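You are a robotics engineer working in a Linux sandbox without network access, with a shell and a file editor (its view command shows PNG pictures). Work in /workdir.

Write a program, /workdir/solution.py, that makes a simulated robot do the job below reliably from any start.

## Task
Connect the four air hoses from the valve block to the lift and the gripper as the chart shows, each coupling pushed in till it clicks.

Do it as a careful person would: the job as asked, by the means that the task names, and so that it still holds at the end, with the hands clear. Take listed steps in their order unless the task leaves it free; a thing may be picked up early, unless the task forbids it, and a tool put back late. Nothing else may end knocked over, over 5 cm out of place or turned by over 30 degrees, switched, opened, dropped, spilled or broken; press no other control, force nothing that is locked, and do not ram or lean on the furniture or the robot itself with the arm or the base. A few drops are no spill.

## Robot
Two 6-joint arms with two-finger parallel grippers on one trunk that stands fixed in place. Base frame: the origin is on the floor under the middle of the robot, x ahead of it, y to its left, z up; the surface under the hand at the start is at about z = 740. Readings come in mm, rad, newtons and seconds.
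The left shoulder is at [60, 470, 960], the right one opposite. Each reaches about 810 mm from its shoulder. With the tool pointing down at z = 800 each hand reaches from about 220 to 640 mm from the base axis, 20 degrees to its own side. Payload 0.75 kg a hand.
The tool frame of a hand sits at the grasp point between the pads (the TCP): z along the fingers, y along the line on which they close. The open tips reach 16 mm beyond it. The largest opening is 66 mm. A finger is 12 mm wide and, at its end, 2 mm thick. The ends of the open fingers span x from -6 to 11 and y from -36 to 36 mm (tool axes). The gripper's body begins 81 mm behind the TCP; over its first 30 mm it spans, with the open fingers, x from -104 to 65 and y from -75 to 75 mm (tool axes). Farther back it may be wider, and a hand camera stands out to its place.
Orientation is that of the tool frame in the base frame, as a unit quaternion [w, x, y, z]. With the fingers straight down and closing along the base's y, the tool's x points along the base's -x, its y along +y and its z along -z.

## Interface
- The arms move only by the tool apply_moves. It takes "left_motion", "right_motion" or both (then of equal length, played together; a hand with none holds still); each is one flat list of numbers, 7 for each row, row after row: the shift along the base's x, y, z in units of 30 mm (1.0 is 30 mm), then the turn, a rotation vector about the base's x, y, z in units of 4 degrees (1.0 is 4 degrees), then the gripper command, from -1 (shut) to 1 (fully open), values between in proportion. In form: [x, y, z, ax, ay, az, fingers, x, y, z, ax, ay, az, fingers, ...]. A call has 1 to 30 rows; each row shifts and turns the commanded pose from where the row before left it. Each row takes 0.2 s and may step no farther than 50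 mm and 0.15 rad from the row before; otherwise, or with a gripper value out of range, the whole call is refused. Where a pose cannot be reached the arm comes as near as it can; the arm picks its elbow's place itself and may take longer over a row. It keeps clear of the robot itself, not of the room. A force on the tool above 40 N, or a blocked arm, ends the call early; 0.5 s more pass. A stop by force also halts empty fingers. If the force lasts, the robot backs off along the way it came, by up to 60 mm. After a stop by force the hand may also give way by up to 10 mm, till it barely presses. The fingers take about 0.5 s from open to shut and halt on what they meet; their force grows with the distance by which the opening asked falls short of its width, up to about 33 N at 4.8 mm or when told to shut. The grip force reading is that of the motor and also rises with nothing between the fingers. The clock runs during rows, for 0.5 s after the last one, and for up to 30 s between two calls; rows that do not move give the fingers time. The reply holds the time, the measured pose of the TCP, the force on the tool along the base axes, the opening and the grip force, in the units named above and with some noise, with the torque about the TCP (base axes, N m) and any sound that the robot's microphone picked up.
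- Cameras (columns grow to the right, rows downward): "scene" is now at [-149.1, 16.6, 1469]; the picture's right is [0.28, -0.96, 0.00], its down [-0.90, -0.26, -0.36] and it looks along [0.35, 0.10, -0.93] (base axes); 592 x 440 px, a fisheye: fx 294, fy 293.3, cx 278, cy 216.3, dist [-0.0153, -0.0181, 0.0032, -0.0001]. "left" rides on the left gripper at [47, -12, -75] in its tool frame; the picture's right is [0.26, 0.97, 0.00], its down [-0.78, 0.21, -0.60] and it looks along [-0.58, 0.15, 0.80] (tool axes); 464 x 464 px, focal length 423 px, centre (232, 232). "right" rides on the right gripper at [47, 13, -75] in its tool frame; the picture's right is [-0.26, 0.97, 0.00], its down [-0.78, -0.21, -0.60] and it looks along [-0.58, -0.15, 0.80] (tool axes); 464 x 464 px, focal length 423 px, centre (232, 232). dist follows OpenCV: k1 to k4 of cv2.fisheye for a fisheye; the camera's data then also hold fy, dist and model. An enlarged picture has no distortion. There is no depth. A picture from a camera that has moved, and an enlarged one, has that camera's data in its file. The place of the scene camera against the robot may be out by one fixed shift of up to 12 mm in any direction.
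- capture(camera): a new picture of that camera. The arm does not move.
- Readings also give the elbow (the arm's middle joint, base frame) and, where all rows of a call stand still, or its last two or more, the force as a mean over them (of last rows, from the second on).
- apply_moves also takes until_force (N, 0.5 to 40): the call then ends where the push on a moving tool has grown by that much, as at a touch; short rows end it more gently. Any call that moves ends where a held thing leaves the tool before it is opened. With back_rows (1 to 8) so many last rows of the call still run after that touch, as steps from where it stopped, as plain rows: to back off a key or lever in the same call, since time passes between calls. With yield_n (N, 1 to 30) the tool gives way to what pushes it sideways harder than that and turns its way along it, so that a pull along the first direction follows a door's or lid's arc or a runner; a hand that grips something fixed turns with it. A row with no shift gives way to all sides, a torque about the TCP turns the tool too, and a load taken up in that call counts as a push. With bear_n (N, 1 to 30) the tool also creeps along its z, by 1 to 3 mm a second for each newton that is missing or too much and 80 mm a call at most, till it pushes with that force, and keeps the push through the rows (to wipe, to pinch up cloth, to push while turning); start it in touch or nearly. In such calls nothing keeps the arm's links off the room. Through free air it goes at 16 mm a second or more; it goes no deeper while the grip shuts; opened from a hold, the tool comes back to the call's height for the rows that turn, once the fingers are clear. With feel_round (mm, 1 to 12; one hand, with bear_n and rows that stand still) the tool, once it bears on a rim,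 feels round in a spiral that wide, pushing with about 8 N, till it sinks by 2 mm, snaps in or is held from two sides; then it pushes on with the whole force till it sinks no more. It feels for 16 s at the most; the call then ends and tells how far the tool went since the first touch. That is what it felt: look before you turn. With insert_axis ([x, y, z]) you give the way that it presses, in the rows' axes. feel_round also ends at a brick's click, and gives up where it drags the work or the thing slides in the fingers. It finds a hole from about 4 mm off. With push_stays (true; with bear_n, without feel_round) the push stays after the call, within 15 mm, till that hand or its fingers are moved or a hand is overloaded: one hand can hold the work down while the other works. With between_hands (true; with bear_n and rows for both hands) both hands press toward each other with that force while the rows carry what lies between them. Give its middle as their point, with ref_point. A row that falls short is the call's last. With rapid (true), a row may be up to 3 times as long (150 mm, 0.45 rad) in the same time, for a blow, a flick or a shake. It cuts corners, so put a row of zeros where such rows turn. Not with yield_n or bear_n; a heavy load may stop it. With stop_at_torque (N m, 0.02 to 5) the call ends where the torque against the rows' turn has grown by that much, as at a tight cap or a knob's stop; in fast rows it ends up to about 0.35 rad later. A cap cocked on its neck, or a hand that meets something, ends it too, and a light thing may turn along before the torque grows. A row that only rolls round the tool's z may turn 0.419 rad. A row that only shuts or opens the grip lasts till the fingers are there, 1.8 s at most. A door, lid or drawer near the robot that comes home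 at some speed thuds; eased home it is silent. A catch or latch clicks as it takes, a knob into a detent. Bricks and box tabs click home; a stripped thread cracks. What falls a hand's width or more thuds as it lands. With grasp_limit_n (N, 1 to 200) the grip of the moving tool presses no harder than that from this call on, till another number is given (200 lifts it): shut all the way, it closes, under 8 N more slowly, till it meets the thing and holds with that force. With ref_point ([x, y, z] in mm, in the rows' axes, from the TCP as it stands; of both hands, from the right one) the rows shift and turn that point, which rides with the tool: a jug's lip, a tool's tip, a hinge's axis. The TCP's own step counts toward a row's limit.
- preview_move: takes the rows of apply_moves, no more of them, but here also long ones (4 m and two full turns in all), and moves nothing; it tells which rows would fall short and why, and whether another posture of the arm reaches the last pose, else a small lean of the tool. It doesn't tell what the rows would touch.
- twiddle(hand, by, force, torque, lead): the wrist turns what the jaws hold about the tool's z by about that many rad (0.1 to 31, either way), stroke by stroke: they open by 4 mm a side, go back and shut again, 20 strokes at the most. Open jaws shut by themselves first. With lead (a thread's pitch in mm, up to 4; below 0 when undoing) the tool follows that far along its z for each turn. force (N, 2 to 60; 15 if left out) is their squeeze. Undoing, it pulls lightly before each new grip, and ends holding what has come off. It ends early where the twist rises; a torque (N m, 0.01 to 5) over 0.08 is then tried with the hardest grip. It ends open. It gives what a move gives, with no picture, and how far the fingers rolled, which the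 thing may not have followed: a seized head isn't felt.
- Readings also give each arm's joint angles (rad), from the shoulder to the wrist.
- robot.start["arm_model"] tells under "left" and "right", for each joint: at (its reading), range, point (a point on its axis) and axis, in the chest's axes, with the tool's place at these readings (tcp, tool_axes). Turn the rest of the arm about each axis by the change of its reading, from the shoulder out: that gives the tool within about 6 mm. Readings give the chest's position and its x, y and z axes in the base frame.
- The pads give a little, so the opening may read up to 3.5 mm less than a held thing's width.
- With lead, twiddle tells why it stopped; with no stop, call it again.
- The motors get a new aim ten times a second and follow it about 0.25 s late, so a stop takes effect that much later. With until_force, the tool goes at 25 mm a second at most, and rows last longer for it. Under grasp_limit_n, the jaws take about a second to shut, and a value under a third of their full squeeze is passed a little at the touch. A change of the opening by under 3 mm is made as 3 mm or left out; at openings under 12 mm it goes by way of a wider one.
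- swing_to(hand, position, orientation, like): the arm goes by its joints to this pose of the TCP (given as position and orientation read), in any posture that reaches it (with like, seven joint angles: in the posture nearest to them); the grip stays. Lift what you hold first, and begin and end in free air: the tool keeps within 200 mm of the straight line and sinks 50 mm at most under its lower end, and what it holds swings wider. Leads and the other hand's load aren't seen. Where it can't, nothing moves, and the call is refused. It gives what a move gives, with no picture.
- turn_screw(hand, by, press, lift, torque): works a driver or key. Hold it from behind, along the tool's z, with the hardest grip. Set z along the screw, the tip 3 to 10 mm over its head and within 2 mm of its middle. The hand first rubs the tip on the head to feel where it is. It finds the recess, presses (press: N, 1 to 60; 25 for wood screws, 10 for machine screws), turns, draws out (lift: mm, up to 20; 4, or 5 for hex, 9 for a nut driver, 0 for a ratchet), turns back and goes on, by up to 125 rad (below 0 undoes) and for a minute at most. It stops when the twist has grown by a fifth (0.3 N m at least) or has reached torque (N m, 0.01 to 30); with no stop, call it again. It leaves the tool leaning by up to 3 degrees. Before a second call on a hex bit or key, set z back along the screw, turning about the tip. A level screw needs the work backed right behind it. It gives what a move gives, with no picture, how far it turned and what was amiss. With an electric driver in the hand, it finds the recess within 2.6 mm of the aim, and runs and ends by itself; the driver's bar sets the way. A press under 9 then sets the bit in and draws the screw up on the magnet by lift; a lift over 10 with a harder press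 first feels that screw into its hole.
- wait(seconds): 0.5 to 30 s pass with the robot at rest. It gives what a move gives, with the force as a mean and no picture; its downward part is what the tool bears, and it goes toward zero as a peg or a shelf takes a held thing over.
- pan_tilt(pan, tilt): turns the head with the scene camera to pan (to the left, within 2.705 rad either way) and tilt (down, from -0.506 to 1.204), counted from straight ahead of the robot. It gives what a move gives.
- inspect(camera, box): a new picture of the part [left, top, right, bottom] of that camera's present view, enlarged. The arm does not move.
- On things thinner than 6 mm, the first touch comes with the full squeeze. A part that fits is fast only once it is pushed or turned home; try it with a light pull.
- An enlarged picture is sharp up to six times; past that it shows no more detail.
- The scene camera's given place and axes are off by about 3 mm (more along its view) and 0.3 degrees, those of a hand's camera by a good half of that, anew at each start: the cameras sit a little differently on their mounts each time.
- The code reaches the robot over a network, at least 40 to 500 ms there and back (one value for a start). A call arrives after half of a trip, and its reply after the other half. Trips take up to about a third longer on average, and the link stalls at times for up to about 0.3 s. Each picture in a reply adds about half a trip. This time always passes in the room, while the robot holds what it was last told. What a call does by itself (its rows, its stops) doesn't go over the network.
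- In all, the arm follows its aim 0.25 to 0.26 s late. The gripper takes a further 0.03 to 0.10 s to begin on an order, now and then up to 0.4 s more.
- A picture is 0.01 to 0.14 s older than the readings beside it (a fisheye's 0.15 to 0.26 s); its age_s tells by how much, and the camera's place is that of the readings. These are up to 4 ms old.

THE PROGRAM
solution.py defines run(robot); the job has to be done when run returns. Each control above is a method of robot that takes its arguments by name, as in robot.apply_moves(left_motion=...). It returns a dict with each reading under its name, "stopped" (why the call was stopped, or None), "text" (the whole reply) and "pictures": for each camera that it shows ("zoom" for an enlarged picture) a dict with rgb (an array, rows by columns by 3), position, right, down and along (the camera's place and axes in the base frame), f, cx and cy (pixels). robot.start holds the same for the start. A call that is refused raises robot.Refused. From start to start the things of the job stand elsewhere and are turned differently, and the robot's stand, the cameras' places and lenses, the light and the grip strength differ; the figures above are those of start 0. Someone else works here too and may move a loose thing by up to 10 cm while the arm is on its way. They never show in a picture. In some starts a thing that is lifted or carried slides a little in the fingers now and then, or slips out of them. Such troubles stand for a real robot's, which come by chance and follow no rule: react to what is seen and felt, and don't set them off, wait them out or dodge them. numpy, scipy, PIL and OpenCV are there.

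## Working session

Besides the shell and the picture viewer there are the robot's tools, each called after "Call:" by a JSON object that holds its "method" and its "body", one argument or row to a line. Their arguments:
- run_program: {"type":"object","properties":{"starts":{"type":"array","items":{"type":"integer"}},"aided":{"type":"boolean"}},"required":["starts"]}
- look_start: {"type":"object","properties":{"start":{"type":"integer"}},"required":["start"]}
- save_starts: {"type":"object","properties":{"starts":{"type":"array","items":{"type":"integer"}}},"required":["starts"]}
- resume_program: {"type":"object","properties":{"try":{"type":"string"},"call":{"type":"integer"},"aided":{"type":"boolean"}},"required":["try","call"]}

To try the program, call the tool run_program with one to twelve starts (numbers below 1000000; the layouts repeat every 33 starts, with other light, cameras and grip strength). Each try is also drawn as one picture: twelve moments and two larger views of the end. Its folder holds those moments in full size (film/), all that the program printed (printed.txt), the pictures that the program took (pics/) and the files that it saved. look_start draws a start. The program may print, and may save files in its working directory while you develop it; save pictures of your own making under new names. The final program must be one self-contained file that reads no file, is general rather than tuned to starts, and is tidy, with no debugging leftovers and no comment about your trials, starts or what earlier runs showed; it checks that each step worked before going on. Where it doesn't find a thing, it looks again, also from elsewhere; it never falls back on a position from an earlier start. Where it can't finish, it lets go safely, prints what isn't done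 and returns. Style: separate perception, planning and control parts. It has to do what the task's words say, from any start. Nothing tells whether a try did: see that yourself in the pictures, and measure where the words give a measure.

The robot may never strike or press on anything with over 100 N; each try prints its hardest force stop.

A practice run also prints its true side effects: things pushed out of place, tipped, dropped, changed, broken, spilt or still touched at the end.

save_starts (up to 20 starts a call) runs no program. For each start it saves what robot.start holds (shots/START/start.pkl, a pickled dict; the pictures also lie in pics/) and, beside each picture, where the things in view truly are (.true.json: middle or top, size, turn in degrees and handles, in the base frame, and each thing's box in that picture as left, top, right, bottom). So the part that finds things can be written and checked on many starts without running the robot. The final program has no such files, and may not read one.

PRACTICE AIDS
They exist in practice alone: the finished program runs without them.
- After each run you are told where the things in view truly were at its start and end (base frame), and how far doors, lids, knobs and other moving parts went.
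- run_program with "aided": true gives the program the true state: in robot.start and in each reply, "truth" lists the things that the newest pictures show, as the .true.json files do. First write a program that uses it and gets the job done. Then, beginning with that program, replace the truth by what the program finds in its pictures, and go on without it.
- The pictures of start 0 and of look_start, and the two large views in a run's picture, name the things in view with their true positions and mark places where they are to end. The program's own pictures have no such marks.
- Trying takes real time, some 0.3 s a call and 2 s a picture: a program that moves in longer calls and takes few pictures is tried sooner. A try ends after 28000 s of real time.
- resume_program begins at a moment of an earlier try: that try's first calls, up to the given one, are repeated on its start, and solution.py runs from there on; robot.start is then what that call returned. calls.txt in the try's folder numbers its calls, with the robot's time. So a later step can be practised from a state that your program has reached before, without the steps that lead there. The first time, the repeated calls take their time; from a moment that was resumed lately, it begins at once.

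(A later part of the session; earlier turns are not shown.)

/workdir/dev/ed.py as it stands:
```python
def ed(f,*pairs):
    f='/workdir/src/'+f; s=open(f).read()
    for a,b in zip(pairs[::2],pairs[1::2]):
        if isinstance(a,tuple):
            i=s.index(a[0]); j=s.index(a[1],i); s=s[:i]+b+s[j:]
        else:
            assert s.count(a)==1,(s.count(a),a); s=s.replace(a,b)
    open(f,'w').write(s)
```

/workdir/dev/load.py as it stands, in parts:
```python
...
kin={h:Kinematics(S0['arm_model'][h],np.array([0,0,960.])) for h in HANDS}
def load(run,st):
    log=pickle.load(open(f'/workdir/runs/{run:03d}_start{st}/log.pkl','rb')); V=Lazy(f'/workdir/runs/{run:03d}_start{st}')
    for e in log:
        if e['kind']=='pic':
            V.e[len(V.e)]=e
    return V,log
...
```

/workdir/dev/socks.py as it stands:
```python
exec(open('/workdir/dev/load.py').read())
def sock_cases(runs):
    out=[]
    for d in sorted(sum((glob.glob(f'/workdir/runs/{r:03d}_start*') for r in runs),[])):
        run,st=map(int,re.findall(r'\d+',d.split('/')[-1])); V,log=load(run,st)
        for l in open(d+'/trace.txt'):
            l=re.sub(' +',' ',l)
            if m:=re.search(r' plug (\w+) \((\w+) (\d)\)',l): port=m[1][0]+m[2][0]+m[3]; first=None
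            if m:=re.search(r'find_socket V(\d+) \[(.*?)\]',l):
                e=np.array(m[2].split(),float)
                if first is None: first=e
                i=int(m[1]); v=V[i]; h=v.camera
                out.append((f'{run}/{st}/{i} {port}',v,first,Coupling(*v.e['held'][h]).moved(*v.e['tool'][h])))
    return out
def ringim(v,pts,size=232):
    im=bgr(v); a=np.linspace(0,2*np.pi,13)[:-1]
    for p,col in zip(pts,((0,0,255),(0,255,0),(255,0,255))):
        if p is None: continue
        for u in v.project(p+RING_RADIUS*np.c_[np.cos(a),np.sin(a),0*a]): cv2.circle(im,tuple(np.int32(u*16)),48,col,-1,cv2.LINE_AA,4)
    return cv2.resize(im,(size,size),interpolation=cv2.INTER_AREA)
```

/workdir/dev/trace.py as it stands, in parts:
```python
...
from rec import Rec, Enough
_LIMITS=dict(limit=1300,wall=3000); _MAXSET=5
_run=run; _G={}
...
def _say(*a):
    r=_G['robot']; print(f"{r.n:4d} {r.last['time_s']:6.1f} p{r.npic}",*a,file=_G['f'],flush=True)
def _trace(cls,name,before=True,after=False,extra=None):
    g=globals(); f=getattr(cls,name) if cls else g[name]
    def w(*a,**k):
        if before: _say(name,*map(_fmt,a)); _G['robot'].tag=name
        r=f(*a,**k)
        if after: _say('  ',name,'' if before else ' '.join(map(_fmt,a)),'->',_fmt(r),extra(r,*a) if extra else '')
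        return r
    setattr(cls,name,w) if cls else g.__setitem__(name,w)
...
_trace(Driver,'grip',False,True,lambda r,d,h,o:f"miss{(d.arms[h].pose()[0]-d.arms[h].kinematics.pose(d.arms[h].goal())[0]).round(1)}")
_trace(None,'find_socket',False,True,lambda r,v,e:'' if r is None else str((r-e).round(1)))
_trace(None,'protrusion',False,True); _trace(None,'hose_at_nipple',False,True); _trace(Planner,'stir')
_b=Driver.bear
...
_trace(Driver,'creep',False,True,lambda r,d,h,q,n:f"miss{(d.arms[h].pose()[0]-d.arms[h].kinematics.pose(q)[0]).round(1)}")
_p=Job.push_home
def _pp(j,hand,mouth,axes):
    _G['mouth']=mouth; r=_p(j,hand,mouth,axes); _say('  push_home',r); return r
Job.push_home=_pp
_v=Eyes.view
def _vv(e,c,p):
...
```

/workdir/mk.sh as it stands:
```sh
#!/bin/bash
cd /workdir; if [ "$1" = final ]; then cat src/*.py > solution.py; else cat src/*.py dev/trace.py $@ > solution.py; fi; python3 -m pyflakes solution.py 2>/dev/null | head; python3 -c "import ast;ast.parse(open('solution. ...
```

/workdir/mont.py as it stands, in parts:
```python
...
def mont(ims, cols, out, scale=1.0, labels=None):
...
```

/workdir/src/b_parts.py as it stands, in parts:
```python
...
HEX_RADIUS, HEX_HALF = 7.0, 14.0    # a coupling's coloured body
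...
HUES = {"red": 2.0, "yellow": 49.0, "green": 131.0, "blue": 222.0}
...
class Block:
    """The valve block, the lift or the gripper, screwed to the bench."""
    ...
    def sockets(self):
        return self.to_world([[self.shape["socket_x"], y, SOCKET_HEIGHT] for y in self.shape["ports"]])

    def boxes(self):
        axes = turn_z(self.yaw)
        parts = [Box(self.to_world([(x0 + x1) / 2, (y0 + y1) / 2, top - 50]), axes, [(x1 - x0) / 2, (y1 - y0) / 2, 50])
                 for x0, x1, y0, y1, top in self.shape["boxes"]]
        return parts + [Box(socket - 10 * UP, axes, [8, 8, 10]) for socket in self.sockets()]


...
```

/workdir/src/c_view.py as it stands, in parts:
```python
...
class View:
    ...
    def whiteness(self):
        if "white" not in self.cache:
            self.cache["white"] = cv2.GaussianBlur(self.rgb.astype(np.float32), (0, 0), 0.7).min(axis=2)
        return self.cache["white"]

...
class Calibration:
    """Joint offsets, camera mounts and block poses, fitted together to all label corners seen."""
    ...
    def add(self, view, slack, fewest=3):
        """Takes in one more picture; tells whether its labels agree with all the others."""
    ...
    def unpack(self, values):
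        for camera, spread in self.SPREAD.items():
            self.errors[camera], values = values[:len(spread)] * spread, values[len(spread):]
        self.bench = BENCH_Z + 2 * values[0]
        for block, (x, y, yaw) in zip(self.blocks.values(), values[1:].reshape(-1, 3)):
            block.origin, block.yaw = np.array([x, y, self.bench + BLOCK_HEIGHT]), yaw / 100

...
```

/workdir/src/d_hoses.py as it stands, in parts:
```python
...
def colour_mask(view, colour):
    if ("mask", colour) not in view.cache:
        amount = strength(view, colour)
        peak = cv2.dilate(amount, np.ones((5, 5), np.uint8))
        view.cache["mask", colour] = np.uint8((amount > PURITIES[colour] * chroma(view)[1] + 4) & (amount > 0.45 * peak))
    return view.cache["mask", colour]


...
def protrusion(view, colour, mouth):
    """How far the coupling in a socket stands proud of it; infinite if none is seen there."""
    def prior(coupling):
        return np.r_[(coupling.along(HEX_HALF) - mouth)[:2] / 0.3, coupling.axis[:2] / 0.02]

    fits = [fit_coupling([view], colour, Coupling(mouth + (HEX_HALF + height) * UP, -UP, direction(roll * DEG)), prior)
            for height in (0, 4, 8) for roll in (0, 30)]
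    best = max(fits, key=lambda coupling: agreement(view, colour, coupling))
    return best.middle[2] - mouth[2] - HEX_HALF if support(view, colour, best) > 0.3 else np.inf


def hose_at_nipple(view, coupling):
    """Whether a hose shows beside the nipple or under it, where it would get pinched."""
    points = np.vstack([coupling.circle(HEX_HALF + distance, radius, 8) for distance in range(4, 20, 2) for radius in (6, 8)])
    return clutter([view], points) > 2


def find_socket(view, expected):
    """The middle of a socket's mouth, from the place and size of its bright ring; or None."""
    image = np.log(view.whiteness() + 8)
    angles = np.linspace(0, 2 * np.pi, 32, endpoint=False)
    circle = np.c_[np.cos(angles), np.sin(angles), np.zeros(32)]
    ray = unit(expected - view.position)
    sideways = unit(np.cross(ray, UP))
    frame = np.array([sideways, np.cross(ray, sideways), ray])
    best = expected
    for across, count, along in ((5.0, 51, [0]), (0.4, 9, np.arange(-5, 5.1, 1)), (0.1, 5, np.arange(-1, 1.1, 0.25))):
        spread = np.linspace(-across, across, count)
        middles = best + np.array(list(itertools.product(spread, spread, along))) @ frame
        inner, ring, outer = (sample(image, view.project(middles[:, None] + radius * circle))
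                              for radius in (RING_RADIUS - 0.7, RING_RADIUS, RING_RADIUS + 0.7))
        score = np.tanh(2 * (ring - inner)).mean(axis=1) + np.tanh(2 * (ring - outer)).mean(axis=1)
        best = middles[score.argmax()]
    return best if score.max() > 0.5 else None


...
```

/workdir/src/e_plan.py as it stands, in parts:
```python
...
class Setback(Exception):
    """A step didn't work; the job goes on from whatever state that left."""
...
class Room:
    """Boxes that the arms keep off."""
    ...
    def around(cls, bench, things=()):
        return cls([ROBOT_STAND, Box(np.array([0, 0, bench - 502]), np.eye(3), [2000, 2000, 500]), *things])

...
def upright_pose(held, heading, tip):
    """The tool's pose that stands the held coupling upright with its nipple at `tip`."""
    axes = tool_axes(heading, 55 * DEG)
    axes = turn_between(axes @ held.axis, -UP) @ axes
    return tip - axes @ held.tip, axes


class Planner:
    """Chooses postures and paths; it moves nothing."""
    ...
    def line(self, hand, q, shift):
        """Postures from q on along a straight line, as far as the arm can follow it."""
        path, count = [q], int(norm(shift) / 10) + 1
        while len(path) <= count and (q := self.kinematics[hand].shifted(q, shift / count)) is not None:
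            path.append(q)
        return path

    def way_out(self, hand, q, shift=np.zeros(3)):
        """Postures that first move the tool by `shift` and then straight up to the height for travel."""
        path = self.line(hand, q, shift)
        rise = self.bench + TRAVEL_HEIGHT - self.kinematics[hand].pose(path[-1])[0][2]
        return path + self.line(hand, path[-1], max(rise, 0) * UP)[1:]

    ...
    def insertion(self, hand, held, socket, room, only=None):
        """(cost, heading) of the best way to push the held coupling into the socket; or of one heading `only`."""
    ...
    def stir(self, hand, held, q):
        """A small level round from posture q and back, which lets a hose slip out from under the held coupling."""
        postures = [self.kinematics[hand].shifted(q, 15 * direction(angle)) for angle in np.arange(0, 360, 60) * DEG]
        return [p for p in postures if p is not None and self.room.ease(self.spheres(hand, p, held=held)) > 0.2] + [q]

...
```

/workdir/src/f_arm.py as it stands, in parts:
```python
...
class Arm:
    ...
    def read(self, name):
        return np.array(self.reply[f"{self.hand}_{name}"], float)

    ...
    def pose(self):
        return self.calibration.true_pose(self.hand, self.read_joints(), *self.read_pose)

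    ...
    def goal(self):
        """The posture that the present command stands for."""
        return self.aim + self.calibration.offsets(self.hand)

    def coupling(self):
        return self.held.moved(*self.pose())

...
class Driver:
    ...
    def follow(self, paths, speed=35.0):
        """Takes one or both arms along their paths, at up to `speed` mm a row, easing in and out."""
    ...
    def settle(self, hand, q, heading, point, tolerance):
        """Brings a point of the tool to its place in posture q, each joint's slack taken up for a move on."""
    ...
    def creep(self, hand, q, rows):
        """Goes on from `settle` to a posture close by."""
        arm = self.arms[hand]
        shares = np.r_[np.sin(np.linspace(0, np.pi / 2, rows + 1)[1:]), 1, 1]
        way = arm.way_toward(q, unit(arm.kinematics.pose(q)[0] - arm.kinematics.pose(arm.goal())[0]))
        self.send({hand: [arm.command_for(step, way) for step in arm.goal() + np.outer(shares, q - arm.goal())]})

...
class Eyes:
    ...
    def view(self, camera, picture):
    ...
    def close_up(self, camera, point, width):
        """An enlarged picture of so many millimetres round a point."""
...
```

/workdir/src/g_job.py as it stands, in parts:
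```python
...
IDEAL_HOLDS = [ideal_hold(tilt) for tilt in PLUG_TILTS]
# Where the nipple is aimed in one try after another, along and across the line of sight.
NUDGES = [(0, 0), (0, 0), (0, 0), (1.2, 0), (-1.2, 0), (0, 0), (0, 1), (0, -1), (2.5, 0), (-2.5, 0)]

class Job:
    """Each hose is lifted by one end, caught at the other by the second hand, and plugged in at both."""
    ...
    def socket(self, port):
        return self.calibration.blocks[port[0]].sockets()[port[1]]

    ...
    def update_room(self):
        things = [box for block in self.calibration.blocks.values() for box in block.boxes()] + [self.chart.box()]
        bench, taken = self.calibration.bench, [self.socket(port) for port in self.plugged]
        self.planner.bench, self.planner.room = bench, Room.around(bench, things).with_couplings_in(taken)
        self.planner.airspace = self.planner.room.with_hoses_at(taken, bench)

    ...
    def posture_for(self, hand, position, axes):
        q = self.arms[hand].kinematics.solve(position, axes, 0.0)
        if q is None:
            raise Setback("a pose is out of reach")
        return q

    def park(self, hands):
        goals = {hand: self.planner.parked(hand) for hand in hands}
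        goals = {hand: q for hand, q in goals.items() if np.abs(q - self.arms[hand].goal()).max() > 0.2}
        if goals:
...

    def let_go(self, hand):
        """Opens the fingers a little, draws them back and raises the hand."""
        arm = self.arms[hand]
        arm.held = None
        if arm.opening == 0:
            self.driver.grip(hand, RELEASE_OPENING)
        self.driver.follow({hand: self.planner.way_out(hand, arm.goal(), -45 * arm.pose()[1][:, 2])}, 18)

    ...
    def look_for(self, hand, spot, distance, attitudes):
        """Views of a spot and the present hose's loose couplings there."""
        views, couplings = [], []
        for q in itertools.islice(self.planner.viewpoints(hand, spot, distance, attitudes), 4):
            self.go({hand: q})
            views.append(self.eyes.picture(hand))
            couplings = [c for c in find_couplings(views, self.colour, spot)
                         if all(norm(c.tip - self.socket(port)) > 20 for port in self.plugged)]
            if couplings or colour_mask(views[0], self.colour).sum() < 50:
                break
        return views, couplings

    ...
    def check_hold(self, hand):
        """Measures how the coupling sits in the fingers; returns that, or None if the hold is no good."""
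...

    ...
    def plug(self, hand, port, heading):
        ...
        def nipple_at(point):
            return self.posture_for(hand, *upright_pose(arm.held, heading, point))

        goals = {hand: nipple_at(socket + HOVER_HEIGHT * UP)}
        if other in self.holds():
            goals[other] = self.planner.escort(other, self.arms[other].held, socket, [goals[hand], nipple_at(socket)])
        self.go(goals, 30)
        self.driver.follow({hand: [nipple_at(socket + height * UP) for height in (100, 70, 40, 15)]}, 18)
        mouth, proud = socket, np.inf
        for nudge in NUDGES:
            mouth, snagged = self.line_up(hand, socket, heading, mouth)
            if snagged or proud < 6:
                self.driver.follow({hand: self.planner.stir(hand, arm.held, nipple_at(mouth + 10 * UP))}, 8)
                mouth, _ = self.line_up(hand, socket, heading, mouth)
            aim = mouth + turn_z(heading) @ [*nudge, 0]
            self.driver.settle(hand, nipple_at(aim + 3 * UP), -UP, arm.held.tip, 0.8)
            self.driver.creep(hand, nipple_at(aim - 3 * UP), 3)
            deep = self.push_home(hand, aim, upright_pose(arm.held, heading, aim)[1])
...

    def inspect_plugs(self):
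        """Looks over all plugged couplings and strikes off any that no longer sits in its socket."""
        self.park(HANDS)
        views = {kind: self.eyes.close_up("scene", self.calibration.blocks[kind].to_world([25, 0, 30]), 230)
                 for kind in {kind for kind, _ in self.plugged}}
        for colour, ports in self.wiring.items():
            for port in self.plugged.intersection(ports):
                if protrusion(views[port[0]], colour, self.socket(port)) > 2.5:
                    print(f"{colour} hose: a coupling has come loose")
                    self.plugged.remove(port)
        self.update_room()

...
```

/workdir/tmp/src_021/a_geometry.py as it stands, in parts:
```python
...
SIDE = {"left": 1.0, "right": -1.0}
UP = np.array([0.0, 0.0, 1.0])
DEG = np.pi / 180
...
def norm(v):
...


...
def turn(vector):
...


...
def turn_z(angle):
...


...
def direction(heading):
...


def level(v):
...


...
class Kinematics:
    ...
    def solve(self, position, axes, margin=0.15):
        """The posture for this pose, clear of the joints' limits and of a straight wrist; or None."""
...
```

View /workdir/tmp/a.png

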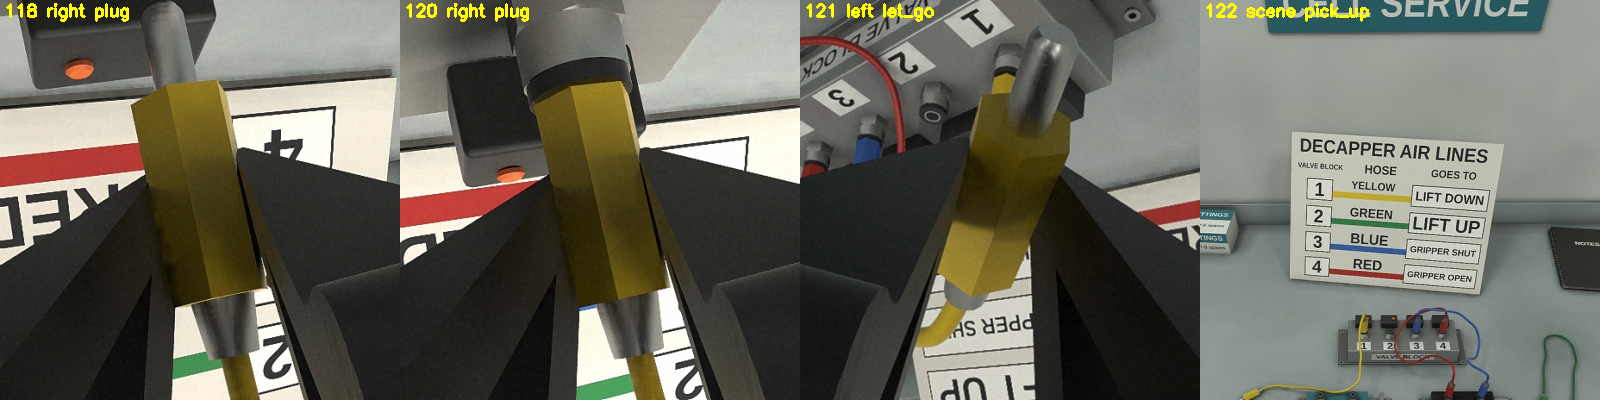

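```bash
cd /workdir; cat > dev/depths.py <<'E'
import re,sys,glob,numpy as np
arr=lambda s:np.array(s.split(),float)
for f in sorted(sum((glob.glob(f'/workdir/runs/{a}*/trace.txt') for a in sys.argv[1:]),[])):
    rows=[]; out=[]
    for l in open(f):
        l=re.sub(" +"," ",l)
        if m:=re.search(r'bear (\S+) d\[(.*?)\]',l): rows.append(-arr(m[2])[2])
        if 'push_home' in l and rows:
            out.append(' '.join(f'{x:.0f}' for x in rows[:5])+l.split()[-1][0]); rows=[]
    print(' | '.join(out))
E
python3 dev/depths.py 023
cat > tmp/e1.py <<'E'
exec(open('/workdir/dev/ed.py').read())
ed('d_hoses.py',
('def find_socket(view, expected):','    angles = np.linspace(0, 2 * np.pi, 32'),
'''def find_socket(view, expected):
    """The middle of a socket's mouth, from the place and size of its bright ring; or None."""
    image = np.log(view.whiteness() + 8)
    hoses = cv2.dilate(sum(colour_mask(view, colour) for colour in HUES), np.ones((9, 9), np.uint8))
    image[hoses > 0] = image[[0, -1]] = image[:, [0, -1]] = np.nan
''',
'''        score = np.tanh(2 * (ring - inner)).mean(axis=1) + np.tanh(2 * (ring - outer)).mean(axis=1)
''','''        contrasts = np.nan_to_num(np.tanh(2 * (ring - [inner, outer])))
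        score = np.mean(contrasts.mean(axis=0) + contrasts.min(axis=0), axis=1)
''',
'return best if score.max() > 0.5 else None','SC.append(score.max()); return best if score.max() > 0.5 else None')
E
python3 tmp/e1.py; cat > tmp/t4.py <<'E'
exec(open('/workdir/dev/socks.py').read())
C=sock_cases([23]); ims=[];names=[]; SC=[]; R=[]
for n,v,e,c in C:
    s=find_socket(v,e); R.append((SC[-1],n,ringim(v,[e,s],200)))
R.sort(key=lambda r:r[0]); print(np.array([r[0] for r in R])[::3]); R=R[4:28]
mont([r[2] for r in R],8,'tmp/a.png',1,[f"{r[1][3:]} {r[0]:.2f}" for r in R])
E
python3 tmp/t4.py
```

```text
4 8 9 10 12T | 2 4 7 9 13T | 3 5 8 10 14T | 5 10 11 11 11T | 3 5 9 14 14T | 4 4 9 11 16T | 3 4 7 9 14T | 4 6 8 10 15T
2 2 2 2F | 2 2 2 2F | 2 2 2 2F | 2 2 2 2F | 3 5 10 11 16T | -2 -2 -2F | 2 4 7 9 14T | 4 8 10 10 15T | 4 6 9 11 15T | 2 6 9 11 15T | 3 7 8 10 14T | 3 6 9 11 11T | 4 6 8 10 14T
2 4 6 8 8T | 2 2 2 2F | 3 5 7 9 10T | 2 3 7 8 8T | 1 1 1F | 2 2 3 3F | 2 2 2 2F | 1 1 1F | 2 2 2 2F | 1 1 1F | -2 -2 -2F | 3 4 7 9 13T | 3 4 5 9 14T | 1 1 1F | -0 -0 -0F | -0 -0 -0F | 1 4 7 8 9T | 3 5 9 11 11T | 3 6 8 8 13T
2 4 8 10 14T | 2 5 9 10 15T | 4 5 9 11 16T | 0 0 3F | 3 5 8 10 14T | 2 2 2 2F | 4 5 8 10 11T | 2 4 8 10 14T | 1 1 2 1F | 3 5 9 11 11T | 3 5 8 10 14T
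3 4 7 9 13T | 3 7 9 10 14T | 1 1 1F | 1 2 4 7 8T | 1 1 -0F | 2 2 2 7F | 1 1 1F | 1 1 1F | 2 2 2 7F | 1 1 1F | 1 1 1F | 1 1 1F | 1 1 1F | 3 7 9 10 14T | 0 0 0F | 1 4 8 9 9T | 2 4 8 9 13T | 4 7 8 9 9T | 2 4 8 9 9T
1 1 1F | -0 0 0F | 0 0 0F | 2 4 7 9 13T | 4 6 8 10 14T | 3 4 8 9 9T | 2 4 7 9 13T | 2 4 8 9 9T | 1 2 4 8 13T | 3 5 8 9 13T | 3 4 7 9 9T
[0.11 0.34 0.57 0.71 0.89 1.09 1.1  1.12 1.2  1.31 1.37 1.45 1.51 1.6  1.68 1.69 1.69 1.7  1.71 1.71 1.73 1.74 1.74 1.75 1.75 1.76 1.78 1.8  1.8  1.82 1.85]
```

View /workdir/tmp/a.png

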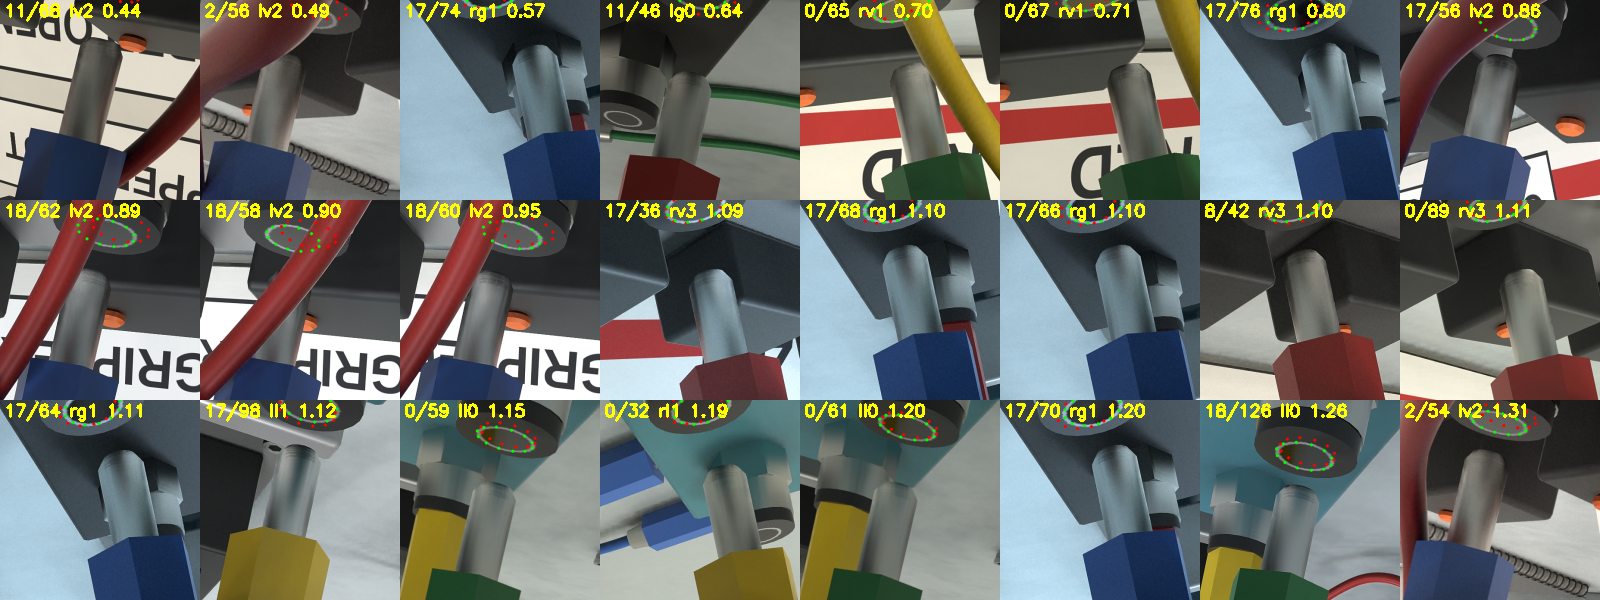

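```bash
cd /workdir; cp -r src tmp/src_023; cat > tmp/e1.py <<'E'
exec(open('/workdir/dev/ed.py').read())
ed('d_hoses.py',
'SC.append(score.max()); return best if score.max() > 0.5 else None','return best, max(score.max(), 0) / 2',
'''"""The middle of a socket's mouth, from the place and size of its bright ring; or None."""''',
'''"""The middle of a socket's mouth, from the place and size of its bright ring; and how clearly it shows (0 to 1)."""''',
('def hose_at_nipple','def find_socket'),'',
'stands proud of it; infinite if none is seen there','stands proud of it; None if none is seen there',
'> 0.3 else np.inf','> 0.3 else None')
ed('g_job.py',
'NUDGES = [(0, 0), (0, 0), (0, 0), (1.2, 0), (-1.2, 0), (0, 0), (0, 1), (0, -1), (2.5, 0), (-2.5, 0)]',
'NUDGES = [(0, 0), (0, 0), (-1.5, 0), (1.5, 0), (0, 1.2), (0, -1.2), (0, 0), (-3, 0), (3, 0), (-1.2, 1.2), (-1.2, -1.2), (0, 0)]',
'def let_go(self, hand):','def let_go(self, hand, back=45):',
'-45 * arm.pose()[1][:, 2])}, 18)','-back * arm.pose()[1][:, 2])}, 18)',
'''                         if all(norm(c.tip - self.socket(port)) > 20 for port in self.plugged)]''',
'''                         if c.middle[2] > self.calibration.bench - 5 and all(norm(c.tip - self.socket(port)) > 20 for port in self.plugged)]''',
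('        mouth, proud = socket, np.inf\n','    def inspect_plugs'),
'''        sightings, sides = [(socket, 0.4)], itertools.cycle((SIDE[hand], -SIDE[hand]))
        for nudge in NUDGES:
            for _ in range(2):
                sightings.append(self.sight_socket(hand, socket, heading, next(sides)))
                if max(clarity for _, clarity in sightings) > 0.7:
                    break
            places, clarities = zip(*sightings)
            mouth = np.average(places, axis=0, weights=np.power(clarities, 8))
            aim, axes = mouth + turn_z(heading) @ [*nudge, 0], upright_pose(arm.held, heading, mouth)[1]
            self.driver.settle(hand, nipple_at(aim + 3 * UP), -UP, arm.held.tip, 0.8)
            self.driver.creep(hand, nipple_at(aim - 3 * UP), 3)
            entered = self.feel_for_bore(hand, aim, axes)
            if entered and self.push_home(hand, mouth, axes):
                return self.leave_plugged(hand, port)
            self.driver.bear(hand, arm.coupling().tip, axes, 0)
            self.driver.follow({hand: [nipple_at(aim + 10 * UP)]}, 5)
            if entered:
                self.driver.follow({hand: self.planner.stir(hand, arm.held, arm.goal())}, 8)
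        arm.firm = False
        raise Setback("the coupling won't go into its socket")

    def sight_socket(self, hand, socket, heading, side):
        """Measures the held coupling and the socket from a little short of it and aside, where both are in view."""
        arm, place = self.arms[hand], socket + turn_z(heading) @ [-10, 8 * side, 7]
        self.driver.settle(hand, self.posture_for(hand, *upright_pose(arm.held, heading, place)), -UP, arm.held.tip, 2)
        if self.planner.insertion(hand, self.check_hold(hand), socket, self.planner.room, heading)[1] is None:
            raise Setback("the coupling has shifted in the fingers")
        return find_socket(self.eyes.close_up(hand, socket, 30), socket)

    def feel_for_bore(self, hand, aim, axes):
        """Presses lightly and, while the nipple rests on the rim, slides it toward the aim; tells whether it sank in."""
        over, rim = aim, self.driver.bear(hand, aim, axes, 4)[2]
        for force in (8, 4, 4, 8, 4, 4, 11, 4):
            tip = self.driver.bear(hand, over, axes, force)
            miss = level(aim - tip)
            if norm(miss) > 5:
                break
            if tip[2] < max(rim - 1.4, aim[2] - 4):
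                return True
            over = over + miss * min(1.5, 2.5 / norm(miss))
        return False

    def push_home(self, hand, mouth, axes):
        """Pushes ever harder until the latch clicks, eases off and looks; tells whether the coupling is seated."""
        bear, clicks, centre = functools.partial(self.driver.bear, hand), self.driver.clicks, self.arms[hand].coupling().tip
        rocked = [turn(2 * DEG * direction(quarter * np.pi / 2)) @ axes for quarter in range(4)]
        pushes = [(axes, force) for force in (11, 14, 17)] + [(turned, force) for force in (20, 23) for turned in [axes, *rocked]]
        for turned, force in pushes:
            tip = bear(centre, turned, force)
            if self.driver.clicks > clicks:
                # The click comes as the catch is passed, a little before the coupling is seated.
                bear(bear(tip, axes, 15), axes, 1)
                proud = protrusion(self.eyes.close_up(hand, mouth + HEX_HALF * UP, 56), self.colour, mouth)
                return proud is None or proud < 1
            if force > 11 and mouth[2] - tip[2] < 4.5:
                break
        return False

    def leave_plugged(self, hand, port):
        """Draws the hand well back before it rises, so that it doesn't catch the hose."""
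        self.plugged.add(port)
        self.update_room()
        self.let_go(hand, back=120)
        self.park([hand])

'''+'',
'''                if protrusion(views[port[0]], colour, self.socket(port)) > 2.5:
''','''                proud = protrusion(views[port[0]], colour, self.socket(port))
                if proud is None or proud > 2.5:
''')
E
python3 tmp/e1.py; python3 - <<'E'
s=open('/workdir/dev/trace.py').read()
s=s.replace("_trace(None,'find_socket',False,True,lambda r,v,e:'' if r is None else str((r-e).round(1)))","_trace(None,'find_socket',False,True,lambda r,v,e:str((r[0]-e).round(1)))")
s=s.replace(" _trace(None,'hose_at_nipple',False,True);","")
s=s.replace("""_p=Job.push_home
def _pp(j,hand,mouth,axes):
    _G['mouth']=mouth; r=_p(j,hand,mouth,axes); _say('  push_home',r); return r
Job.push_home=_pp
""","""_p=Job.feel_for_bore
def _pp(j,hand,mouth,axes):
    _G['mouth']=mouth; _say('  feel_begin'); r=_p(j,hand,mouth,axes); _say('  feel_for_bore',r); return r
Job.feel_for_bore=_pp
_trace(Job,'push_home',False,True)
""").replace("limit=1300,wall=3000","limit=1500,wall=3300")
open('/workdir/dev/trace.py','w').write(s)
E
cat > tmp/t6.py <<'E'
exec(open('/workdir/dev/load.py').read())
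import collections
# how far the retreat and the sighting poses are feasible at the plug postures of run 23
for st in (0,2,8,11,17,18):
    V,log=load(23,st); names,pk=pickle.load(open(f'runs/023_start{st}/cal.pkl','rb')); cal=Calibration(kin); cal.blocks={k:Block(k,[0,0,0],0) for k in names}; cal.unpack(pk)
    P=Planner(kin,None); P.bench=cal.bench; P.room=Room.around(cal.bench,[b for B in cal.blocks.values() for b in B.boxes()]); out=[]
    for l in open(f'runs/023_start{st}/trace.txt'):
        if m:=re.search(r' plug +(\w+) \((\w+) (\d)\) (\S+)',l):
            h,s,hd=m[1],cal.blocks[m[2]].sockets()[int(m[3])],float(m[4]); held=IDEAL_HOLDS[0]
            p,R=upright_pose(held,hd,s-13*UP); q=kin[h].solve(p,R,0)
            if q is None: out.append('?'); continue
            path=P.way_out(h,q,-120*R[:,2]); n=len(P.line(h,q,-120*R[:,2]))
            ok=[kin[h].solve(*upright_pose(held,hd,s+turn_z(hd)@[-10,8*k,7]),0) is not None for k in (1,-1)]
            out.append(f"{n},{kin[h].pose(path[-1])[0][2]:.0f},{min(x[4] for x in path):.2f}{'' if all(ok) else 'X'}")
    print(st,*out)
E
python3 tmp/t6.py
```

```text
0 13,951,0.47 13,951,0.44 13,951,0.81 13,951,0.38 14,951,0.42 14,951,0.43 13,951,0.56 14,951,0.66
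2 13,951,0.47 14,951,0.41 14,951,0.31 13,951,0.69 13,951,0.48 13,951,0.47 14,951,0.76 13,951,0.58
8 14,949,0.39 14,949,0.52 13,949,0.31 13,949,0.85 14,949,0.47 14,949,0.54 14,949,0.65 13,949,0.56
11 13,949,0.50 13,949,0.47 14,949,0.30 13,949,0.67 14,949,0.48 13,949,0.47 13,949,0.66 13,949,0.62
17 14,950,0.31 13,950,0.66 14,950,0.22 13,950,0.96 14,950,0.59 14,950,0.46 13,950,0.74 14,950,0.53
18 14,951,0.47 13,951,0.54 14,951,0.88 14,951,0.46 14,951,0.80 13,951,0.45 13,951,0.65 13,951,0.73
```

```bash
cd /workdir; ./mk.sh
```

```text
(no output)
```

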